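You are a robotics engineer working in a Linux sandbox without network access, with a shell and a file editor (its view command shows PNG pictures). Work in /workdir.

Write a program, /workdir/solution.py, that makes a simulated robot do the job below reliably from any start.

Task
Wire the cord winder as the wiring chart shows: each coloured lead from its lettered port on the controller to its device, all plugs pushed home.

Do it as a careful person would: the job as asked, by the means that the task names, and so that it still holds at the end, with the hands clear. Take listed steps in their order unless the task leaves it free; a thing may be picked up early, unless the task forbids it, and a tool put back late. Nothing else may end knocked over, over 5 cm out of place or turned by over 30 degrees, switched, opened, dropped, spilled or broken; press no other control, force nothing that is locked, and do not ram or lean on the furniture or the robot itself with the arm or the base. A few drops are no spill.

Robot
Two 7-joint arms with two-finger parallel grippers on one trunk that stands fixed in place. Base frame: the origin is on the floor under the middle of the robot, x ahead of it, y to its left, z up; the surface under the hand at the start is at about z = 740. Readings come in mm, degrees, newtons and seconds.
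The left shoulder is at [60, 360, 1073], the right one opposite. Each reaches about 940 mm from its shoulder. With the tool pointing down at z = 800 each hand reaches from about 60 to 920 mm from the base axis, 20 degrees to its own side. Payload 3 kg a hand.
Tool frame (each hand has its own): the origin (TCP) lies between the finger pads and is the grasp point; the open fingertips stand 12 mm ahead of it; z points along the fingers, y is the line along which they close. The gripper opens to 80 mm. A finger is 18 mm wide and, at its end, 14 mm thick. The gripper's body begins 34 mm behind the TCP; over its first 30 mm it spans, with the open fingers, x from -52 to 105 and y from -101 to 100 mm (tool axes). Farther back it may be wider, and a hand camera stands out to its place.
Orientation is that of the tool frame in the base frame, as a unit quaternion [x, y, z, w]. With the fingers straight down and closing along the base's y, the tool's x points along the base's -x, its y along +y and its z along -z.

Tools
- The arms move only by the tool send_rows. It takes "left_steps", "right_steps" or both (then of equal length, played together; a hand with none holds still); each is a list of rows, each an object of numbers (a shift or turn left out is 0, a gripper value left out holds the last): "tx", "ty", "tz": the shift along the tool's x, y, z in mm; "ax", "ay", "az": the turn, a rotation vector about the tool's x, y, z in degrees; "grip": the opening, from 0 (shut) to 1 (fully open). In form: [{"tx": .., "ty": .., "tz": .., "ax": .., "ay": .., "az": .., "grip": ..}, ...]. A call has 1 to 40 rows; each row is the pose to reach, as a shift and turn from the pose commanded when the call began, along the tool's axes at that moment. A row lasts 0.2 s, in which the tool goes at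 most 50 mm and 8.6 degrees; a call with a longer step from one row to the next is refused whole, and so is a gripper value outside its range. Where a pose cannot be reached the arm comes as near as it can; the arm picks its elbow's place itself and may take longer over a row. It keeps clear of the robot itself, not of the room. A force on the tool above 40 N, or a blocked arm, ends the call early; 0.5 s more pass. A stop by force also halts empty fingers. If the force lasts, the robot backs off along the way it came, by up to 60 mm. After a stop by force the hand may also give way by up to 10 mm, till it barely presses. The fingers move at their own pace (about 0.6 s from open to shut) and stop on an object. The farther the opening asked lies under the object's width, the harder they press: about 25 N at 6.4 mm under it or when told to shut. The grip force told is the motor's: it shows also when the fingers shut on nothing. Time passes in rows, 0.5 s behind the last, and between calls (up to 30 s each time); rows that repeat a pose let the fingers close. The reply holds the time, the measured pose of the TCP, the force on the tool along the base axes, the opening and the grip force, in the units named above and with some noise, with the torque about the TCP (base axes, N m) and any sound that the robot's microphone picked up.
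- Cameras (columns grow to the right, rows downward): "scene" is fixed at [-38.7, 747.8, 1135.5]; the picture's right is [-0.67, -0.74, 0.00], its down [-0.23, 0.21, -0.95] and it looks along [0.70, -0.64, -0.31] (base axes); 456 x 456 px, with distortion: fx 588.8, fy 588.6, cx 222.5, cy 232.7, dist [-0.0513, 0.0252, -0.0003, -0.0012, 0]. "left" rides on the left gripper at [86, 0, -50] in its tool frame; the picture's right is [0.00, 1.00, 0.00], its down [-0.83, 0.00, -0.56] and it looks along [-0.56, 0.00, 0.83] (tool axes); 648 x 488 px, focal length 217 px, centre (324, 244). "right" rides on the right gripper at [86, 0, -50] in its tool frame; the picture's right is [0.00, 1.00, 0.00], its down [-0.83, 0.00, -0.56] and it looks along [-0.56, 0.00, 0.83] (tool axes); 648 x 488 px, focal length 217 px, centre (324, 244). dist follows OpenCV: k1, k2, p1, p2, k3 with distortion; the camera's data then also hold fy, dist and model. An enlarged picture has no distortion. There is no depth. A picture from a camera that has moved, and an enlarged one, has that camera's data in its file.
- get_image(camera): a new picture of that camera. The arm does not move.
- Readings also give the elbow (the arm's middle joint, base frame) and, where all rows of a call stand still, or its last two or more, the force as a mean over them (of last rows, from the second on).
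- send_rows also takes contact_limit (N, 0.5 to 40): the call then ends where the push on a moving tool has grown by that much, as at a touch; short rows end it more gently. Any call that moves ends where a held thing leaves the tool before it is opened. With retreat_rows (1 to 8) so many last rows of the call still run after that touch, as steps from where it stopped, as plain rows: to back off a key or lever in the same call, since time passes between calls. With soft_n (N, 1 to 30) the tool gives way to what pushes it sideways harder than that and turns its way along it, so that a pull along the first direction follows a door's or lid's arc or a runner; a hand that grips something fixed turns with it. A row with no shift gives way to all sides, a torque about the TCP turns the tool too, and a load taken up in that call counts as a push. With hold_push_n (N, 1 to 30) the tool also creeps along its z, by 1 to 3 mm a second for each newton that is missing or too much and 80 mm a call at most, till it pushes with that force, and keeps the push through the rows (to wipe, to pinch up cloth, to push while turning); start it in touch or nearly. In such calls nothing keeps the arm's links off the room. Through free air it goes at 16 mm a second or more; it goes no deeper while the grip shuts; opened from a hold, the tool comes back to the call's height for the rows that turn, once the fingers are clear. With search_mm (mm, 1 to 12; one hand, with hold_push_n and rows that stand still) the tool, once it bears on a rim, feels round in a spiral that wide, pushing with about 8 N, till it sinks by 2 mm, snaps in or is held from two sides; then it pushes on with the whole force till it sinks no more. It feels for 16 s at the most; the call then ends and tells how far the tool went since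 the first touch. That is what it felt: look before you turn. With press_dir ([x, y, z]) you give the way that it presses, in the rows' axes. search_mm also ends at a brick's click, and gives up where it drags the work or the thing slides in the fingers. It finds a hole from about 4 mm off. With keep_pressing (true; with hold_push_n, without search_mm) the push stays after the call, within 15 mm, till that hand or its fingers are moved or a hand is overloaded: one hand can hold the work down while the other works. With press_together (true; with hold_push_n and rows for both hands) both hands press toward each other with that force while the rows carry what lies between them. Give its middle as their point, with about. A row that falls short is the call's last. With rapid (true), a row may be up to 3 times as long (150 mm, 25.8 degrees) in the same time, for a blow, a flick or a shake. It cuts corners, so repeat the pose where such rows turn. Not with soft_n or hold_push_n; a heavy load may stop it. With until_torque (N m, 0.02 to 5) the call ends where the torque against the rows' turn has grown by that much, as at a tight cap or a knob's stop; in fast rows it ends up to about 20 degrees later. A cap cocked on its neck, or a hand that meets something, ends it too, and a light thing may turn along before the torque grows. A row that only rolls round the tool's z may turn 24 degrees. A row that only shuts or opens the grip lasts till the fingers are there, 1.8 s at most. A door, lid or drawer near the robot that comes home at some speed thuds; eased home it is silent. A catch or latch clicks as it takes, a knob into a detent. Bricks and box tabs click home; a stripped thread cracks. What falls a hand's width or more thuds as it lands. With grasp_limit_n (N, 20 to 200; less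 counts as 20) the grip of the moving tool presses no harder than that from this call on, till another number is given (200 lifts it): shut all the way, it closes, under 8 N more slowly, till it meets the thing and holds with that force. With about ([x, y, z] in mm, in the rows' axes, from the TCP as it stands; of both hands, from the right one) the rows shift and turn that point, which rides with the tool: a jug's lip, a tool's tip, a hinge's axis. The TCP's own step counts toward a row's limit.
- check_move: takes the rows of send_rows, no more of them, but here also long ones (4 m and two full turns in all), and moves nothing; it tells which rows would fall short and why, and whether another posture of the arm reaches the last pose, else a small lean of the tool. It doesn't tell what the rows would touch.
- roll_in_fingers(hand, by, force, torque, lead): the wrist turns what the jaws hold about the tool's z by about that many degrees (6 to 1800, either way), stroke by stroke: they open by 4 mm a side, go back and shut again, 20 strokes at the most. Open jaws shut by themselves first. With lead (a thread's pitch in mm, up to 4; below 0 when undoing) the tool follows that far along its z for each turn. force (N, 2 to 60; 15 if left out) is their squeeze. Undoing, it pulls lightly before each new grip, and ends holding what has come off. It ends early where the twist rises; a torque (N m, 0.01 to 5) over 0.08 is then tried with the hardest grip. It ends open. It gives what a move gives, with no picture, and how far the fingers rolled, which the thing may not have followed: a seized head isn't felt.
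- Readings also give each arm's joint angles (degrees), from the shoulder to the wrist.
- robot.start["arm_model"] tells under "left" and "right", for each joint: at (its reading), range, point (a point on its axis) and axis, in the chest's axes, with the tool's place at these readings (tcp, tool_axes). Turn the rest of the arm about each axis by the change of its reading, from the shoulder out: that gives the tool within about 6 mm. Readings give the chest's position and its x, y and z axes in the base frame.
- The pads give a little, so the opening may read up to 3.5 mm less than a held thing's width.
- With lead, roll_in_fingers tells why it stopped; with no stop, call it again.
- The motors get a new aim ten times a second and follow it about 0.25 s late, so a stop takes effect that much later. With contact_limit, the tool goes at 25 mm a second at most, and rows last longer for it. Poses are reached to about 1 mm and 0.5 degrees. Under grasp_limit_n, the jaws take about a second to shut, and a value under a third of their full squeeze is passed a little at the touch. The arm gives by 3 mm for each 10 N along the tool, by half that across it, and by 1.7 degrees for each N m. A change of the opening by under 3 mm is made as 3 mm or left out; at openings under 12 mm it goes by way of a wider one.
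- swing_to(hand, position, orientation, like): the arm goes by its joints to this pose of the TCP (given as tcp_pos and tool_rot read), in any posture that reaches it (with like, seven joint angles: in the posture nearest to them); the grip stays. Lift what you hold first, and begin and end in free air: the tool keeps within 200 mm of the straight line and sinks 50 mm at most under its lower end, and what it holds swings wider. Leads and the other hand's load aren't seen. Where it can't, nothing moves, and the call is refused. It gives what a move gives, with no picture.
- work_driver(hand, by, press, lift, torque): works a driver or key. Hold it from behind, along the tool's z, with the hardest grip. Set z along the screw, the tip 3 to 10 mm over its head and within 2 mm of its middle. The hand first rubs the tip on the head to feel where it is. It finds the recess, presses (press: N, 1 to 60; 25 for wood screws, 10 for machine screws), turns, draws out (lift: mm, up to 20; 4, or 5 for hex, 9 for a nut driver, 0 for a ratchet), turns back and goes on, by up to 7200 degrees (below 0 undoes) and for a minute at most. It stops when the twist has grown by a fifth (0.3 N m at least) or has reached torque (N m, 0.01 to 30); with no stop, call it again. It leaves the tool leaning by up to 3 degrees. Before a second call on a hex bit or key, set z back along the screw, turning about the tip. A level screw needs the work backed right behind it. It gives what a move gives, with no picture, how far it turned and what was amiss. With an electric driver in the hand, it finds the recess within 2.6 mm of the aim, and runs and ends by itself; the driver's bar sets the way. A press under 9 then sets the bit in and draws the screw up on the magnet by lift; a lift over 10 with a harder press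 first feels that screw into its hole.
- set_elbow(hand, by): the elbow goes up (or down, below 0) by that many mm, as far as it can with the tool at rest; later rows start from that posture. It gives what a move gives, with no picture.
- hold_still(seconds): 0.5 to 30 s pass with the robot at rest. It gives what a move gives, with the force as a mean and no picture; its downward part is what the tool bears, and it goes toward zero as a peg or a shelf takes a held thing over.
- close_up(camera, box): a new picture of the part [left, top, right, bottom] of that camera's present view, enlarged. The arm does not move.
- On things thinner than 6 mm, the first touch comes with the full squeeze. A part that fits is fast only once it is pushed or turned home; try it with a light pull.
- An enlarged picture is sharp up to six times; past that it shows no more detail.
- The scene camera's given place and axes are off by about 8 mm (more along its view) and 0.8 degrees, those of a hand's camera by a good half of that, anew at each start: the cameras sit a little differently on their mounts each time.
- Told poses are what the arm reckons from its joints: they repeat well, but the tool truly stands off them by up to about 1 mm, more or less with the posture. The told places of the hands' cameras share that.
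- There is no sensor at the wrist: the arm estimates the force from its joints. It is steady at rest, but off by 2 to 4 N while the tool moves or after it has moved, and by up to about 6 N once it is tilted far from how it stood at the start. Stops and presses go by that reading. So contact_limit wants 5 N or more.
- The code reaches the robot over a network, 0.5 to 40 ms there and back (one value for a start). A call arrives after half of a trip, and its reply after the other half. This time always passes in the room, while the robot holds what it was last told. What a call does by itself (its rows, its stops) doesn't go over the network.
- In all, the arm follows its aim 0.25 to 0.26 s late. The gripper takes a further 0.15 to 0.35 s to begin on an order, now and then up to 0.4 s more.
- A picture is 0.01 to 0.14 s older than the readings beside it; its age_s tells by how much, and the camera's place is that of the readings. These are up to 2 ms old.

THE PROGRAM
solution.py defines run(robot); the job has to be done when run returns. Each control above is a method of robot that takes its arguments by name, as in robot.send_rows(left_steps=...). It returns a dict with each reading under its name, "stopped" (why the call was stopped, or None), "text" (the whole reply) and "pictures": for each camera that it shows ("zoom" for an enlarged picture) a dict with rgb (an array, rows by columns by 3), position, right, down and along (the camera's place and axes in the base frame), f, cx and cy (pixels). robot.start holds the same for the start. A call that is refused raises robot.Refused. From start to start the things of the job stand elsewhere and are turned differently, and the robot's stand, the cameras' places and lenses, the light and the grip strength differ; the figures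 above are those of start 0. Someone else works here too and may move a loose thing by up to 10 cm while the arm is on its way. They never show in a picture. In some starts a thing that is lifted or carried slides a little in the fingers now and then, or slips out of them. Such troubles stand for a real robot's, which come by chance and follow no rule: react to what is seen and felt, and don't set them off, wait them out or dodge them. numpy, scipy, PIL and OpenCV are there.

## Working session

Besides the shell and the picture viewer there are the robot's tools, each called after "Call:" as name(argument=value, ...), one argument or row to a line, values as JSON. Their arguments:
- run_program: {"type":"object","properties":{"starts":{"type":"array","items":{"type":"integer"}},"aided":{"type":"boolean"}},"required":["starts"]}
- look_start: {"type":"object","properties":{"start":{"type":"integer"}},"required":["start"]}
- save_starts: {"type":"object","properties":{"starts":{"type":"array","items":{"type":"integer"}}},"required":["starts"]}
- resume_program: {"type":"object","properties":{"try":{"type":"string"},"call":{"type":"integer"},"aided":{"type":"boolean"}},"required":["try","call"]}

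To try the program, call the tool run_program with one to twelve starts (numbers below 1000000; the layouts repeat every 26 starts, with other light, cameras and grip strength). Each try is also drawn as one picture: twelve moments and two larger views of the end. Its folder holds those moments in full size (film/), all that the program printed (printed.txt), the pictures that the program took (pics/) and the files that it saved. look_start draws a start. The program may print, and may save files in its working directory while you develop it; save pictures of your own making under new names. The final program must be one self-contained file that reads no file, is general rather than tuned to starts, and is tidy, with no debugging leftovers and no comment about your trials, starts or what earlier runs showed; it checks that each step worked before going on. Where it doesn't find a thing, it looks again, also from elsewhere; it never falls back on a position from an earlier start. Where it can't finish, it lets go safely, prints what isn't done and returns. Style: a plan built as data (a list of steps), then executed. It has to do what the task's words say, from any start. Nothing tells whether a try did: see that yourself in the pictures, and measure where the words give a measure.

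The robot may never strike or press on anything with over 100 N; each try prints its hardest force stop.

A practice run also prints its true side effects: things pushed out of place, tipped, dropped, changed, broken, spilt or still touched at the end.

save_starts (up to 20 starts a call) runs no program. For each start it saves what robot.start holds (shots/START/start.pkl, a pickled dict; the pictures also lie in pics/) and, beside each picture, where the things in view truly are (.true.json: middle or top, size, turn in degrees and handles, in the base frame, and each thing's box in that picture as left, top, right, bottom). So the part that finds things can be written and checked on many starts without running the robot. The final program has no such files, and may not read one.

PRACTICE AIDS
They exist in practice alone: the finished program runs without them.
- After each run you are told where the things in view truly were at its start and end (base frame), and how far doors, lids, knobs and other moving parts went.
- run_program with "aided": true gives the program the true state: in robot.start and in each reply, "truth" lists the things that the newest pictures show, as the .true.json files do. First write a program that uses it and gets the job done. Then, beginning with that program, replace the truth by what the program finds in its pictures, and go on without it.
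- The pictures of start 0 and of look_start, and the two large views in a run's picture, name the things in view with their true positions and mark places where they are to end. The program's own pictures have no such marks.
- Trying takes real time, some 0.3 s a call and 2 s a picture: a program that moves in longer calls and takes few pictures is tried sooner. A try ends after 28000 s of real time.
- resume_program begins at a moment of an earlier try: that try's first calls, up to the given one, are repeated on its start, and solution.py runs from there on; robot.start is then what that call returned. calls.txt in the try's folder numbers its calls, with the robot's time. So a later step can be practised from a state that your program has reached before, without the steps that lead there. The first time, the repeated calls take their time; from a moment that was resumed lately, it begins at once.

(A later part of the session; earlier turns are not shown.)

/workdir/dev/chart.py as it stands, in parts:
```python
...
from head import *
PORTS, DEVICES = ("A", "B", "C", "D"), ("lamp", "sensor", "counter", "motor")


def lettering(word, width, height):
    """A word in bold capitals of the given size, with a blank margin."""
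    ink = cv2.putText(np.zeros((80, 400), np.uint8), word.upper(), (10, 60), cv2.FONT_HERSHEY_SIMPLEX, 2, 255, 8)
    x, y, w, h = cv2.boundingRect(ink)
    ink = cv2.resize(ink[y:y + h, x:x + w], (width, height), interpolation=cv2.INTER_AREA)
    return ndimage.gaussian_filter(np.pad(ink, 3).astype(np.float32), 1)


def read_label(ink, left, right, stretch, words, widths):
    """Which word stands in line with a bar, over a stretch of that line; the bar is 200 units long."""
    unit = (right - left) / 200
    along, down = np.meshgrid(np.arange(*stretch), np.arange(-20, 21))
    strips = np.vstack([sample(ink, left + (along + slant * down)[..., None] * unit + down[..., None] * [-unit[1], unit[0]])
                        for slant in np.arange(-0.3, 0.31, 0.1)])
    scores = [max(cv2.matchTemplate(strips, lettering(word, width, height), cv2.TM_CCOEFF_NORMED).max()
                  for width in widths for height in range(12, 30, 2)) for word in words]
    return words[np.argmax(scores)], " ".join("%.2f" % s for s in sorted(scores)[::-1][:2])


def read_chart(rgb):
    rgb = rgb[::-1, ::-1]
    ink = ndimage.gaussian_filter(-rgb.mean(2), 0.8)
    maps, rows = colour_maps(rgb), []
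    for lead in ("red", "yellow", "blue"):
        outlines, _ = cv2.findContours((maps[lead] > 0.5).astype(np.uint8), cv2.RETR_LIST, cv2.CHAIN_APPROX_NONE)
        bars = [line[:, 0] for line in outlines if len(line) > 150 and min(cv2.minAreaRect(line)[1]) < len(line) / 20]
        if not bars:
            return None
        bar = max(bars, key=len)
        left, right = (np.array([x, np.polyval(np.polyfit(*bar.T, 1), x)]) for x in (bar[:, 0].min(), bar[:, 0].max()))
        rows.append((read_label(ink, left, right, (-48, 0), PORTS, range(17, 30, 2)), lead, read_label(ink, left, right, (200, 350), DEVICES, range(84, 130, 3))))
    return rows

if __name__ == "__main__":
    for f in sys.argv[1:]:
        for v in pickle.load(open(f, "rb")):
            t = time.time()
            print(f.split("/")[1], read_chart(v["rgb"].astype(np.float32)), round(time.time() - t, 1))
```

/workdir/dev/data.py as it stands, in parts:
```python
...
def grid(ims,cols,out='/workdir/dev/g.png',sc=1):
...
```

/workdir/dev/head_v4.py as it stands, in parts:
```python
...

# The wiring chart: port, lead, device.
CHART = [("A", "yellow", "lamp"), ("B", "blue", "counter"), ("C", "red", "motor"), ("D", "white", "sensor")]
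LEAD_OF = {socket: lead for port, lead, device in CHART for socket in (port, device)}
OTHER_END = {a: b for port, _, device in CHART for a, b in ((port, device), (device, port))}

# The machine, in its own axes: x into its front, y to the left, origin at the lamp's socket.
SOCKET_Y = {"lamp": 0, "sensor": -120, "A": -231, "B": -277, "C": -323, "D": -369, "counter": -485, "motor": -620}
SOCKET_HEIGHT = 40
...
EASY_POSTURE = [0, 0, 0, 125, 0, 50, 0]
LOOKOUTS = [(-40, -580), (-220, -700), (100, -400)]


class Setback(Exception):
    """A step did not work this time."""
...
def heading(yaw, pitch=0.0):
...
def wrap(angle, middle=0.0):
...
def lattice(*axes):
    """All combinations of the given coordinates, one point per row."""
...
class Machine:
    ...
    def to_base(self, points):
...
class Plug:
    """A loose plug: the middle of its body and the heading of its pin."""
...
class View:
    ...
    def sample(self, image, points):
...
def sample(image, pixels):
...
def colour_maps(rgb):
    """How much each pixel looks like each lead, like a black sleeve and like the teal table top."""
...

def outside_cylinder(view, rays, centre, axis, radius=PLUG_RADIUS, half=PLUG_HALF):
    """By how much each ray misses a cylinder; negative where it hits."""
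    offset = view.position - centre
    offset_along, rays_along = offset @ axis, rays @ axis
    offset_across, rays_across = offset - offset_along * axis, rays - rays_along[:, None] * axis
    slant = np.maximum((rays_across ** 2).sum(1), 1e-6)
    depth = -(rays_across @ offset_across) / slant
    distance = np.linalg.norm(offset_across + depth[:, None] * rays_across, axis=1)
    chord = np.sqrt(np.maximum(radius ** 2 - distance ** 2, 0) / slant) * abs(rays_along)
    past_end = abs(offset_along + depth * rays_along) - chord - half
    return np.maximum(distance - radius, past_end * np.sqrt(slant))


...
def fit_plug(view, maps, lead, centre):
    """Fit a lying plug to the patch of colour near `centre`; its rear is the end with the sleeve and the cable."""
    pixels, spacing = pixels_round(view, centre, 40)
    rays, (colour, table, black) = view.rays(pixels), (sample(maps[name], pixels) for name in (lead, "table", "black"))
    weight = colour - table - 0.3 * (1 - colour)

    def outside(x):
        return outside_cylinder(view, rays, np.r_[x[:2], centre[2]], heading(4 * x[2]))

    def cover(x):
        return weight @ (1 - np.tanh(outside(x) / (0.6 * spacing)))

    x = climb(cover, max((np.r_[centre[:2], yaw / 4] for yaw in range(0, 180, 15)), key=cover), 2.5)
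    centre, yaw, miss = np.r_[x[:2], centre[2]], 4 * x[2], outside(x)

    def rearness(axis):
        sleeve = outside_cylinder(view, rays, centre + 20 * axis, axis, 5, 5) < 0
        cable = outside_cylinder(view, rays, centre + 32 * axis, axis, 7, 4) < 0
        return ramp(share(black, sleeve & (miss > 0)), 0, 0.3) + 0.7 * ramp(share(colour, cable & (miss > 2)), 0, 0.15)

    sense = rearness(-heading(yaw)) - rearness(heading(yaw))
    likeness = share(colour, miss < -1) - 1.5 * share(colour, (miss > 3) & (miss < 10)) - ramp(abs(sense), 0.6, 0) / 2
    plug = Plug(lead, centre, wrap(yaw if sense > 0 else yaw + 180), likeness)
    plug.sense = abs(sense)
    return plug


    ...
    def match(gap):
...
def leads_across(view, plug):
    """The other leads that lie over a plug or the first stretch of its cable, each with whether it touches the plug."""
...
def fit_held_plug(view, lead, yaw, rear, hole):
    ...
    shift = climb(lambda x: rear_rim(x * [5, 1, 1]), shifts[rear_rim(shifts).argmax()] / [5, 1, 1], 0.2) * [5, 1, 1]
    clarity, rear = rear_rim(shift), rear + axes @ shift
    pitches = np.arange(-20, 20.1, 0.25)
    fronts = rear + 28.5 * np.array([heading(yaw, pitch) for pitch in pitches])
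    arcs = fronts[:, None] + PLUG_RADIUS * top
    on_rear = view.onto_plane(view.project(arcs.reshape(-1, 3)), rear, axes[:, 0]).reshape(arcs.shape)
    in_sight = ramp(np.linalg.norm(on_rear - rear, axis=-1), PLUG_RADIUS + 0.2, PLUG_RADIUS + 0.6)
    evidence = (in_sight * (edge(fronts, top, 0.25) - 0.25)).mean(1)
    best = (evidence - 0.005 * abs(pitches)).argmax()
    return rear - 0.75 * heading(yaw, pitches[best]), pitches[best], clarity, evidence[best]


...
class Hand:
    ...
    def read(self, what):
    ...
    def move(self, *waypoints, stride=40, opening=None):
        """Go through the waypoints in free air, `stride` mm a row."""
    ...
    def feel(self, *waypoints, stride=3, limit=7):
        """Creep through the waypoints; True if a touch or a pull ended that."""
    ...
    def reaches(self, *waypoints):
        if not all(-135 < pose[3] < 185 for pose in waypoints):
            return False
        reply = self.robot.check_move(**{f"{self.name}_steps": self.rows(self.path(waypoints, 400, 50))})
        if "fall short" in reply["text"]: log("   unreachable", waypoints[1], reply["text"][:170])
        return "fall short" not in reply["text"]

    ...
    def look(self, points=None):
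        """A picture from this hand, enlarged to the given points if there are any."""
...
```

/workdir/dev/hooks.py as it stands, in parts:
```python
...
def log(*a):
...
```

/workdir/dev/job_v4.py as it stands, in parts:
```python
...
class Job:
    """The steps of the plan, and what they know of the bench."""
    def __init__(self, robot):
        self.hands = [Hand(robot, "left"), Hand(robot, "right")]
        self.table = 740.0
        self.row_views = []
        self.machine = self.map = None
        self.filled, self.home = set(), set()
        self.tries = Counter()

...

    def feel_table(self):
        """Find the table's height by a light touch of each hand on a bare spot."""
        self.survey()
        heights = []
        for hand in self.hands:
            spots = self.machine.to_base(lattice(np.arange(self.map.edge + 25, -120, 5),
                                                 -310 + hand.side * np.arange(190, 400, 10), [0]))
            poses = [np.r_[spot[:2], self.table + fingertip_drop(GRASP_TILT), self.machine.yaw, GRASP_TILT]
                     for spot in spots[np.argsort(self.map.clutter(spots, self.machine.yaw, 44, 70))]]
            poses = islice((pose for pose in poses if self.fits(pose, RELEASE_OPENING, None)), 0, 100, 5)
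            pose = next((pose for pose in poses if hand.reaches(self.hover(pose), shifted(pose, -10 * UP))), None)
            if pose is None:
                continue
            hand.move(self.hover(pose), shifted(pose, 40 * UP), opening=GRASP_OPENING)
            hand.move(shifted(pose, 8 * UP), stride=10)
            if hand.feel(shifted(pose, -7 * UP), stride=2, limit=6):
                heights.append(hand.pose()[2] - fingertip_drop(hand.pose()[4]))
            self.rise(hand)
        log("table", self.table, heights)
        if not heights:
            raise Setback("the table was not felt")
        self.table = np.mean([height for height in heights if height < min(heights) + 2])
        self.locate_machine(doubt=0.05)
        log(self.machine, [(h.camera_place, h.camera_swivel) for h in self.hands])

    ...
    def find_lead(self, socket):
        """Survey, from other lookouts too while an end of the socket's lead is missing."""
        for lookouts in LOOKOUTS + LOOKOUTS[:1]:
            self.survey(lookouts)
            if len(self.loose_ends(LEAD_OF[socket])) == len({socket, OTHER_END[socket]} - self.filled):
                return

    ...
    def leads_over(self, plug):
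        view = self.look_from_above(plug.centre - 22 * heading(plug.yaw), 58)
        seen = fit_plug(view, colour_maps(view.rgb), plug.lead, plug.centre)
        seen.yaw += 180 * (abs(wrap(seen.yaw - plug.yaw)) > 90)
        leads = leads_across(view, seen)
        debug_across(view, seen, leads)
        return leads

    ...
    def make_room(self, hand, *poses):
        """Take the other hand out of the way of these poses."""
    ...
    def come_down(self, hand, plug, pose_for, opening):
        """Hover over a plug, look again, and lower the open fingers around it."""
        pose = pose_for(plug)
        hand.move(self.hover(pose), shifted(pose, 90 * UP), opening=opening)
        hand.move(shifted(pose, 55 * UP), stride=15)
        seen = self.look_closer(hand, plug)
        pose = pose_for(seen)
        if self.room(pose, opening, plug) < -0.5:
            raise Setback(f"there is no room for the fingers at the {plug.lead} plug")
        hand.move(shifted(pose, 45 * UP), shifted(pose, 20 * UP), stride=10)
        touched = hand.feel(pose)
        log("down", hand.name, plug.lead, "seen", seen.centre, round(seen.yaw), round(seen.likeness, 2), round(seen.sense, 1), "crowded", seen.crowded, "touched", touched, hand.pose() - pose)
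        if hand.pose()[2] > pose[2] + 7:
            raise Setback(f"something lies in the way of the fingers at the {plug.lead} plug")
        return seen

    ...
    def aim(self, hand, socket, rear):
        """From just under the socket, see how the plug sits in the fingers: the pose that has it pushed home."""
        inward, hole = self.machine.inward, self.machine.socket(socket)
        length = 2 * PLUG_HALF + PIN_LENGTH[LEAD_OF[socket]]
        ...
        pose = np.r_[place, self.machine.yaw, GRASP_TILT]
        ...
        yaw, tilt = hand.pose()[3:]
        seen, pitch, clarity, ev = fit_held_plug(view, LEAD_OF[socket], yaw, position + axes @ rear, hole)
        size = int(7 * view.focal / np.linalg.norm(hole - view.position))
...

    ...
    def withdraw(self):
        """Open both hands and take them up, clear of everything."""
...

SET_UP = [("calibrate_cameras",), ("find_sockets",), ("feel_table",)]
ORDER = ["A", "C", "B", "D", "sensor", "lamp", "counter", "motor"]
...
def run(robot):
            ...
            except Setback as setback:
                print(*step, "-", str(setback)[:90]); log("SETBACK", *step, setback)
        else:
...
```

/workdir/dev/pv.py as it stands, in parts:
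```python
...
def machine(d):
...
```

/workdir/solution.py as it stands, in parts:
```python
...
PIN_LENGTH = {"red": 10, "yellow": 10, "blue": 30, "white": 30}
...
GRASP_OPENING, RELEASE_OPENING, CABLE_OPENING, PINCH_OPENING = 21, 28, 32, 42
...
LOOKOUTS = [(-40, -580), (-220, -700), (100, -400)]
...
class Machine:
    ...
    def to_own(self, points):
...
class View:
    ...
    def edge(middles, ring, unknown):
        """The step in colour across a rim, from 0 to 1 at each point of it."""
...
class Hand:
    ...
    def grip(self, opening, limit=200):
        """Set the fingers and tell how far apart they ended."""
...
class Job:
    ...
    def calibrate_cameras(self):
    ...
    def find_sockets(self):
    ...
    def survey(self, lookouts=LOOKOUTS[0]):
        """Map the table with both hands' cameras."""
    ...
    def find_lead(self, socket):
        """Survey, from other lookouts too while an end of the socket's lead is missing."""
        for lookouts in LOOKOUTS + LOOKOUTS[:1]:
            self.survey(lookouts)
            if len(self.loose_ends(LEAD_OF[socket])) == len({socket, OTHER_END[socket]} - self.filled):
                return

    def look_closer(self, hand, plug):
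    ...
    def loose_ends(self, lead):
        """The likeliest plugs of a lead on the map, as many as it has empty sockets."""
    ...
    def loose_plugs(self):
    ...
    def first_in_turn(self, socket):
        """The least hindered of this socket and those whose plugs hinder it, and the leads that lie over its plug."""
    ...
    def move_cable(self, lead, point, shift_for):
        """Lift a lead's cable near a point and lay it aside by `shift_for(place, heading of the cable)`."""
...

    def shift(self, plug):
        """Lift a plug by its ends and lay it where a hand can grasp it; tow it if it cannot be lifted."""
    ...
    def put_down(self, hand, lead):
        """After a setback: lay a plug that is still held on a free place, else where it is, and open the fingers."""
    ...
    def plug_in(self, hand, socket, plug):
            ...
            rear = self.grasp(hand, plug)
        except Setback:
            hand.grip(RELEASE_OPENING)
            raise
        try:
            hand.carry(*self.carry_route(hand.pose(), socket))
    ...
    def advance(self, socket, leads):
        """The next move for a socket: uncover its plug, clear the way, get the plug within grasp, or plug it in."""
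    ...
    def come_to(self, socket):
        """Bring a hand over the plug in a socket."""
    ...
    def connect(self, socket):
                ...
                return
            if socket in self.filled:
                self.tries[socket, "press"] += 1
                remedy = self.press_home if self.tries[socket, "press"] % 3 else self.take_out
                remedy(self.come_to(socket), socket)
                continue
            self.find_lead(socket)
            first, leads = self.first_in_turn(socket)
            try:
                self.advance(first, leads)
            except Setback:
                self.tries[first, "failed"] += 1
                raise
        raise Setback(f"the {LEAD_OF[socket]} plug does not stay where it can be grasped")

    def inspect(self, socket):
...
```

View /workdir/dev/g.png

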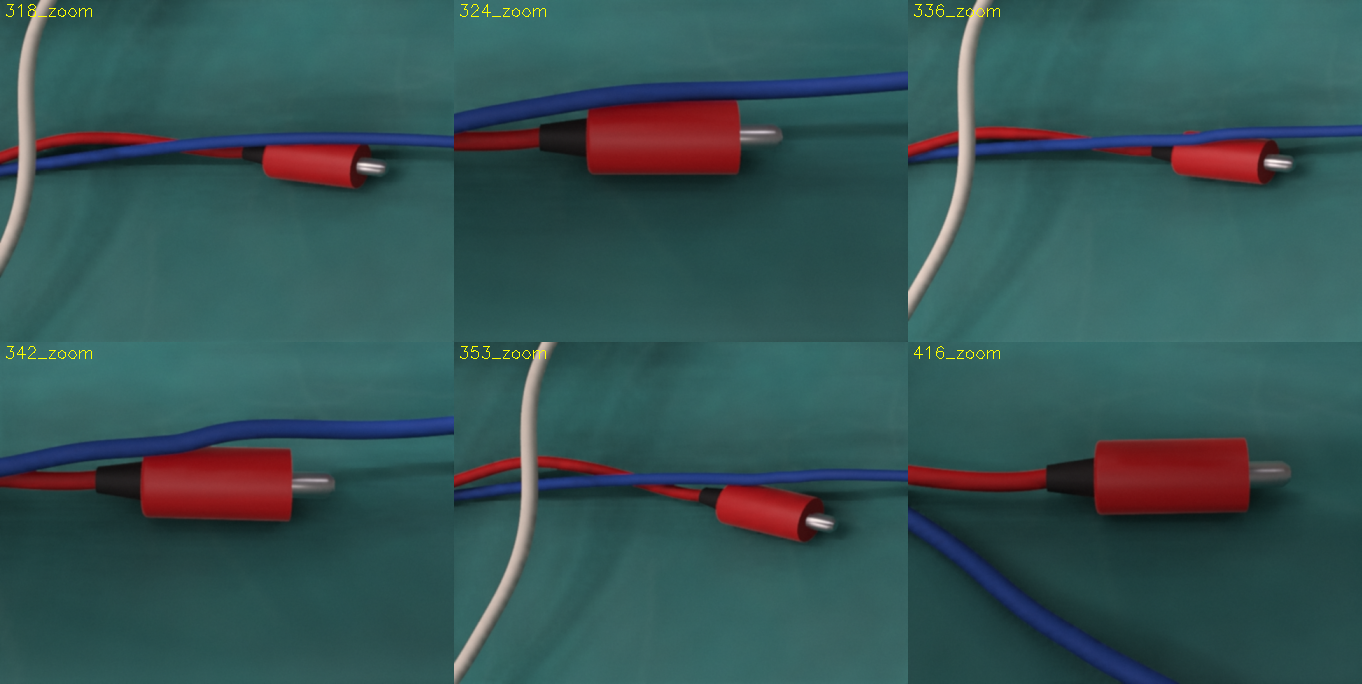

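```bash
cd /workdir && python - <<'E'
import re
src = open("dev/head_v4.py").read() + "\n" + open("dev/job_v4.py").read()

def sub(old, new, count=1):
    global src
    assert src.count(old) >= 1, old
    assert count == 0 or src.count(old) == count, (src.count(old), old)
    src = src.replace(old, new)

# ---- strip the development lines
sub('''        if "fall short" in reply["text"]: log("   unreachable", waypoints[1], reply["text"][:170])\n''', "")
sub('''print(*step, "-", str(setback)[:90]); log("SETBACK", *step, setback)''', "pass")
src = "".join(l for l in src.splitlines(True)
              if not re.match(r"\s*(log\(|debug_view\(|debug_map\(|debug_across\(|leads_across\.line)", l))
sub('''    plug = Plug(lead, centre, wrap(yaw if sense > 0 else yaw + 180), likeness)
    plug.sense = abs(sense)
    return plug
''', '''    return Plug(lead, centre, wrap(yaw if sense > 0 else yaw + 180), likeness)
''')
sub('''    best = (evidence - 0.005 * abs(pitches)).argmax()
    return rear - 0.75 * heading(yaw, pitches[best]), pitches[best], clarity, evidence[best]
''', '''    pitch = pitches[(evidence - 0.005 * abs(pitches)).argmax()]
    return rear - 0.75 * heading(yaw, pitch), pitch, clarity
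''')
sub("seen, pitch, clarity, ev = ", "seen, pitch, clarity = ")
sub("touched = hand.feel(pose)", "hand.feel(pose)")
sub('''        leads = leads_across(view, seen)
        return leads
''', '''        return leads_across(view, seen)
''')

# ---- the chart is read, not given
sub('''# The wiring chart: port, lead, device.
CHART = [("A", "yellow", "lamp"), ("B", "blue", "counter"), ("C", "red", "motor"), ("D", "white", "sensor")]
LEAD_OF = {socket: lead for port, lead, device in CHART for socket in (port, device)}
OTHER_END = {a: b for port, _, device in CHART for a, b in ((port, device), (device, port))}

''', "")
sub('''SOCKET_Y = {"lamp"''', '''PORTS, DEVICES = ("A", "B", "C", "D"), ("lamp", "sensor", "counter", "motor")
SOCKET_Y = {"lamp"''')
sub('''LOOKOUTS = [(-40, -580), (-220, -700), (100, -400)]
''', '''LOOKOUTS = [(-40, -580), (-220, -700), (100, -400)]  # the left and the right hand's y along the machine
CHART_LOOKOUTS = [(-100, -330, 300), (-60, -430, 270), (-100, -240, 280), (-10, -330, 330)]  # x, y and height
''')
src = src.replace("LEAD_OF[", "self.lead_of[").replace("OTHER_END[", "self.other_end[")
sub('''        self.filled, self.home = set(), set()
''', '''        self.lead_of, self.other_end = {}, {}
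        self.filled, self.home = set(), set()
''')
sub('''def outside_cylinder(''', '''def lettering(word, width, height):
    """A word in bold capitals of the given size, with a blank margin."""
    ink = cv2.putText(np.zeros((80, 400), np.uint8), word.upper(), (10, 60), cv2.FONT_HERSHEY_SIMPLEX, 2, 255, 8)
    x, y, w, h = cv2.boundingRect(ink)
    ink = cv2.resize(ink[y:y + h, x:x + w], (width, height), interpolation=cv2.INTER_AREA)
    return ndimage.gaussian_filter(np.pad(ink, 3).astype(np.float32), 1)


def bars_in(colour):
    """The left and the right end of each long, thin patch of a colour."""
    outlines, _ = cv2.findContours((colour > 0.5).astype(np.uint8), cv2.RETR_LIST, cv2.CHAIN_APPROX_NONE)
    for outline in outlines:
        x, y = outline[:, 0].T
        if np.ptp(x) > 75 and min(cv2.minAreaRect(outline)[1]) < np.ptp(x) / 8:
            yield [np.array([end, np.polyval(np.polyfit(x, y, 1), end)]) for end in (x.min(), x.max())]


def read_label(ink, bar, stretch, widths, words, least):
    """The word that stands in line with a bar, or None; its stretch and widths are in 200ths of the bar's length."""
    unit = (bar[1] - bar[0]) / 200
    along, down = (grid[..., None] for grid in np.meshgrid(stretch, np.arange(-20, 21)))
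    strips = np.vstack([sample(ink, bar[0] + (along + slant * down) * unit + down * [-unit[1], unit[0]])
                        for slant in np.arange(-0.3, 0.31, 0.1)])
    scores = {word: max(cv2.matchTemplate(strips, lettering(word, width, height), cv2.TM_CCOEFF_NORMED).max()
                        for width in widths for height in range(12, 30, 2)) for word in words}
    best, second = sorted(words, key=scores.get, reverse=True)[:2]
    return best if scores[best] > max(least, scores[second] + 0.04) else None


def chart_rows(view):
    """The wiring chart's rows as (port, lead, device); the white lead, pale on the paper, gets the two ends left."""
    upright = view.rgb[::-1, ::-1]
    ink, maps = ndimage.gaussian_filter(-upright.mean(2), 0.8), colour_maps(upright)
    ports, devices, rows = list(PORTS), list(DEVICES), []
    for lead in ("red", "yellow", "blue"):
        for bar in bars_in(maps[lead]):
            port = read_label(ink, bar, range(-48, 0), range(17, 30, 2), PORTS, 0.87)
            device = read_label(ink, bar, range(200, 350), range(84, 130, 3), DEVICES, 0.68)
            if port in ports and device in devices:
                ports.remove(port)
                devices.remove(device)
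                rows.append((port, lead, device))
                break
        else:
            raise Setback(f"the chart's {lead} row cannot be read")
    return rows + [(*ports, "white", *devices)]


def outside_cylinder(''')
sub('''    def feel_table(self):''', '''    def read_chart(self):
        """Learn from the chart behind the machine which lead joins which sockets."""
        behind = self.machine.to_base(lattice([250], [-680, 40], [0, 220]))
        for x, y, height in CHART_LOOKOUTS:
            pose = self.machine.pose(x, y, self.table + height, 35)
            hand = max(self.hands, key=lambda hand: hand.side * pose[1])
            with suppress(Setback):
                self.make_room(hand, pose)
                hand.move(pose)
                for port, lead, device in chart_rows(hand.look(behind)):
                    print(f"The chart shows the {lead} lead from {port} to the {device}.")
                    self.lead_of |= {port: lead, device: lead}
                    self.other_end |= {port: device, device: port}
                return
        raise Setback("the wiring chart cannot be read")

    def feel_table(self):''')
src = src[:src.index("SET_UP = [")] + '''SET_UP = [("calibrate_cameras",), ("find_sockets",), ("read_chart",), ("feel_table",)]
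ORDER = ["A", "C", "B", "D", "sensor", "lamp", "counter", "motor"]
# The second round of "connect" takes up whatever the first had to leave.
PLAN = SET_UP + [(action, socket) for action in ("connect", "connect", "inspect") for socket in ORDER]
ATTEMPTS = 5


def run(robot):
    job = Job(robot)
    for action, *arguments in PLAN:
        for _ in range(ATTEMPTS):
            try:
                getattr(job, action)(*arguments)
                break
            except (Setback, robot.Refused, ValueError) as setback:
                print(action, *arguments, "-", setback)
        else:
            if (action,) in SET_UP:
                break
    job.withdraw()
    missing = sorted(set(SOCKET_Y) - job.home)
    print("Not done: no plug is home in " + ", ".join(missing) if missing else "All eight plugs are home.")
'''
open("dev/final.py", "w").write(src)
E
awk 'length>120{print FILENAME": "FNR": "length": "$0}' dev/final.py; python -m pyflakes dev/final.py 2>&1 | head; grep -n "log(\|debug" dev/final.py; wc -l dev/final.py
```

```text
dev/final.py: 1062: 122:         """Bring the held plug's pin into the socket: the pose that has it pushed home, and the force before any touch."""
python3.13: No module named pyflakes
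1275 dev/final.py
```

```bash
cd /workdir && python - <<'E'
src = open("dev/final.py").read()
def sub(old, new):
    global src
    assert src.count(old) == 1, (src.count(old), old)
    src = src.replace(old, new)
sub('''"""Bring the held plug's pin into the socket: the pose that has it pushed home, and the force before any touch."""''',
    '''"""Bring the held plug's pin into the socket: the pose that has it pushed home, and the force at rest."""''')
sub('''        except Setback:
            hand.grip(RELEASE_OPENING)
            raise
''', '''        except Exception:
            hand.grip(RELEASE_OPENING)
            raise
''')
sub('''        except Setback:
            self.put_down(hand, plug.lead)
''', '''        except Exception:
            self.put_down(hand, plug.lead)
''')
sub('''    def shift(self, plug):''', '''    def haul_in(self, lead):
        """Draw a lead whose loose end does not show back from where it runs over the table's edge."""
        crossing = self.map.Y[self.map.leads[lead][self.map.X == self.map.edge + 8].ravel()]
        if not len(crossing):
            raise Setback(f"no loose {lead} plug is in sight")
        y = crossing[[0, -1][self.tries[lead, "cable"] % 2]]
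        self.move_cable(lead, self.machine.to_base([self.map.edge, y, 0]), lambda *_: 90 * self.machine.inward)

    def shift(self, plug):''')
sub('''            if socket in self.filled:
                self.tries[socket, "press"] += 1
                remedy = self.press_home if self.tries[socket, "press"] % 3 else self.take_out
                remedy(self.come_to(socket), socket)
                continue
            self.find_lead(socket)
            first, leads = self.first_in_turn(socket)
            try:
                self.advance(first, leads)
            except Setback:
                self.tries[first, "failed"] += 1
                raise
''', '''            if socket in self.filled:
                self.tries[socket, "press"] += 1
                remedy = self.press_home if self.tries[socket, "press"] % 3 else self.take_out
                remedy(self.come_to(socket), socket)
            elif self.find_lead(socket):
                first, leads = self.first_in_turn(socket)
                try:
                    self.advance(first, leads)
                except Setback:
                    self.tries[first, "failed"] += 1
                    raise
            else:
                self.haul_in(self.lead_of[socket])
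''')
sub('''        """Survey, from other lookouts too while an end of the socket's lead is missing."""
        for lookouts in LOOKOUTS + LOOKOUTS[:1]:
            self.survey(lookouts)
            if len(self.loose_ends(self.lead_of[socket])) == len({socket, self.other_end[socket]} - self.filled):
                return
''', '''        """The loose ends of a socket's lead; while one is missing, the table is surveyed from other lookouts too."""
        for lookouts in LOOKOUTS + LOOKOUTS[:1]:
            self.survey(lookouts)
            ends = self.loose_ends(self.lead_of[socket])
            if len(ends) == len({socket, self.other_end[socket]} - self.filled):
                break
        return ends
''')
open("dev/final.py", "w").write(src)
E
cat > dev/hooks2.py <<'E'


# ---- development hooks (wrappers only)
import traceback, builtins
np.set_printoptions(precision=1, suppress=True, linewidth=200)
_n, _t, _truth = [0], [0.0], []
def log(*a):
    with open("log.txt", "a") as f: builtins.print("%6.1f" % _t[0], *a, file=f)
def print(*a):
    log("PRINT", *a)
    import sys
    if sys.exc_info()[0] not in (None, Setback): log(traceback.format_exc()); builtins.print("!!! UNEXPECTED")
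    if not str(a[0]).startswith("The chart"): builtins.print(*[str(x)[:90] for x in a])
def _show(v):
    if isinstance(v, Plug): return f"<{v.lead} {v.centre[:2]} {v.yaw:.0f} l{v.likeness:.2f}>"
    if isinstance(v, Hand): return v.name
    if isinstance(v, (tuple, list)): return "(" + ", ".join(map(_show, v)) + ")"
    if isinstance(v, float): return "%.2f" % v
    if callable(v) or isinstance(v, View): return ""
    return str(v)
def _trace(owner, name, before=True, after=False, extra=None):
    f = globals()[name] if owner is None else getattr(owner, name)
    def g(*a, **k):
        args = a if owner is None or owner is Hand else a[1:]
        if before: log(name, *map(_show, args), extra(*a) if extra else "")
        r = f(*a, **k)
        if after: log("   " + name, *([] if before else map(_show, args)), "->", _show(r), extra(*a) if extra and not before else "")
        return r
    globals().__setitem__(name, g) if owner is None else setattr(owner, name, g)
for _name in ("shift", "tow", "uncover", "haul_in", "plug_in", "press_home", "take_out", "put_down"): _trace(Job, _name)
for _name in ("aim", "leads_over"): _trace(Job, _name, False, True)
_trace(Job, "come_down", False, True, lambda job, hand, *a: hand.pose())
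_trace(Job, "drive", False, True, lambda job, hand, *a: f"snapped {hand.snapped}")
_trace(Hand, "grip", False, True)
for _name in ("fit_held_plug", "seated_gap"): _trace(None, _name, False, True)
_rows = chart_rows
def chart_rows(view):
    r = _rows(view); log("chart", r)
    if sorted(r) != [("A", "yellow", "lamp"), ("B", "blue", "counter"), ("C", "red", "motor"), ("D", "white", "sensor")]: builtins.print("!!! CHART MISREAD", r)
    return r
def _draw_map(job, name):
    m = job.map; _n[0] += 1
    im = np.repeat(((1 - m.taken[..., None]) * 120).astype(np.uint8), 3, 2)
    for lead, c in {"red": (0, 0, 160), "blue": (200, 60, 0), "yellow": (0, 160, 160), "white": (200, 200, 200)}.items(): im[m.leads[lead]] = c
    for p in m.plugs:
        o = m.machine.to_own(np.array([p.centre, p.centre + 30 * heading(p.yaw)]))[:, 1::-1] - [m.Y[0], m.X[0]]
        cv2.arrowedLine(im, *[tuple(int(x) for x in q) for q in o], {"red": (0, 0, 255), "blue": (255, 80, 0), "yellow": (0, 255, 255), "white": (255, 255, 255)}[p.lead], 2)
    cv2.imwrite(f"map{_n[0]:02d}_{name}.jpg", im[::-1, ::-1])
    return f"== map{_n[0]:02d} j3 {[round(h.read('joint angles')[2]) for h in job.hands]}"
_trace(Job, "advance", extra=lambda job, socket, leads: _draw_map(job, socket))
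class _Spy:
    def __init__(self, robot): self._r = robot
    def __getattr__(self, name):
        value = getattr(self._r, name)
        if name in ("start", "Refused"): return value
        def call(**kw):
            reply = value(**kw); _t[0] = reply.get("time", _t[0])
            if name == "get_image": _truth.append(reply.get("truth"))
            if reply.get("stopped") and kw.get("contact_limit", 0) >= 10: log("   stopped", reply["stopped"][:110])
            return reply
        return call
_run = run
def run(robot): _run(_Spy(robot))
_survey = Job.survey
def _checked_survey(self, *a):
    _survey(self, *a)
    if not _truth or not _truth[-1]: return
    things = [t for tr in _truth[-2:] for t in (tr["things"] if isinstance(tr, dict) else tr) if t["name"].endswith(" plug")]
    things = {(t["name"].split()[0], tuple(t["centre"])) for t in things if t["centre"][2] < 770 or t["centre"][0] < self.machine.origin[0] - 40}
    mine = {id(p): (p, p.centre + (PIN_LENGTH[p.lead] - 10) / 2 * heading(p.yaw)) for p in self.loose_plugs()}
    for lead, c in things:
        near = [k for k, (p, m) in mine.items() if p.lead == lead and np.linalg.norm(m[:2] - c[:2]) < 7]
        if near: mine.pop(near[0])
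        else: log("MISS", lead, c)
    for p, m in mine.values(): log("FALSE", _show(p))
Job.survey = _checked_survey
E
cat > dev/build.sh <<'E'
#!/bin/bash
cd /workdir; cat dev/final.py dev/hooks2.py $1 > solution.py; python -c "import solution" && echo built
E
cat > dev/p2.py <<'E'

def run(robot):
    import pickle
    job = Job(_Spy(robot))
    job.calibrate_cameras(); job.find_sockets()
    out = []
    for x, y, height in CHART_LOOKOUTS:
        pose = job.machine.pose(x, y, job.table + height, 35)
        hand = max(job.hands, key=lambda hand: hand.side * pose[1])
        try:
            job.make_room(hand, pose); hand.move(pose)
            view = hand.look(job.machine.to_base(lattice([250], [-680, 40], [0, 220])))
            out.append(dict(view.__dict__, rgb=view.rgb.astype(np.uint8)))
            log(hand.name, hand.read("joint angles"))
            chart_rows(view)
        except Setback as e:
            print(x, y, e)
    pickle.dump(out, open("chart.pkl", "wb"))
E
dev/build.sh dev/p2.py; awk 'length>120{print FNR": "length}' dev/final.py
```

```text
built
```

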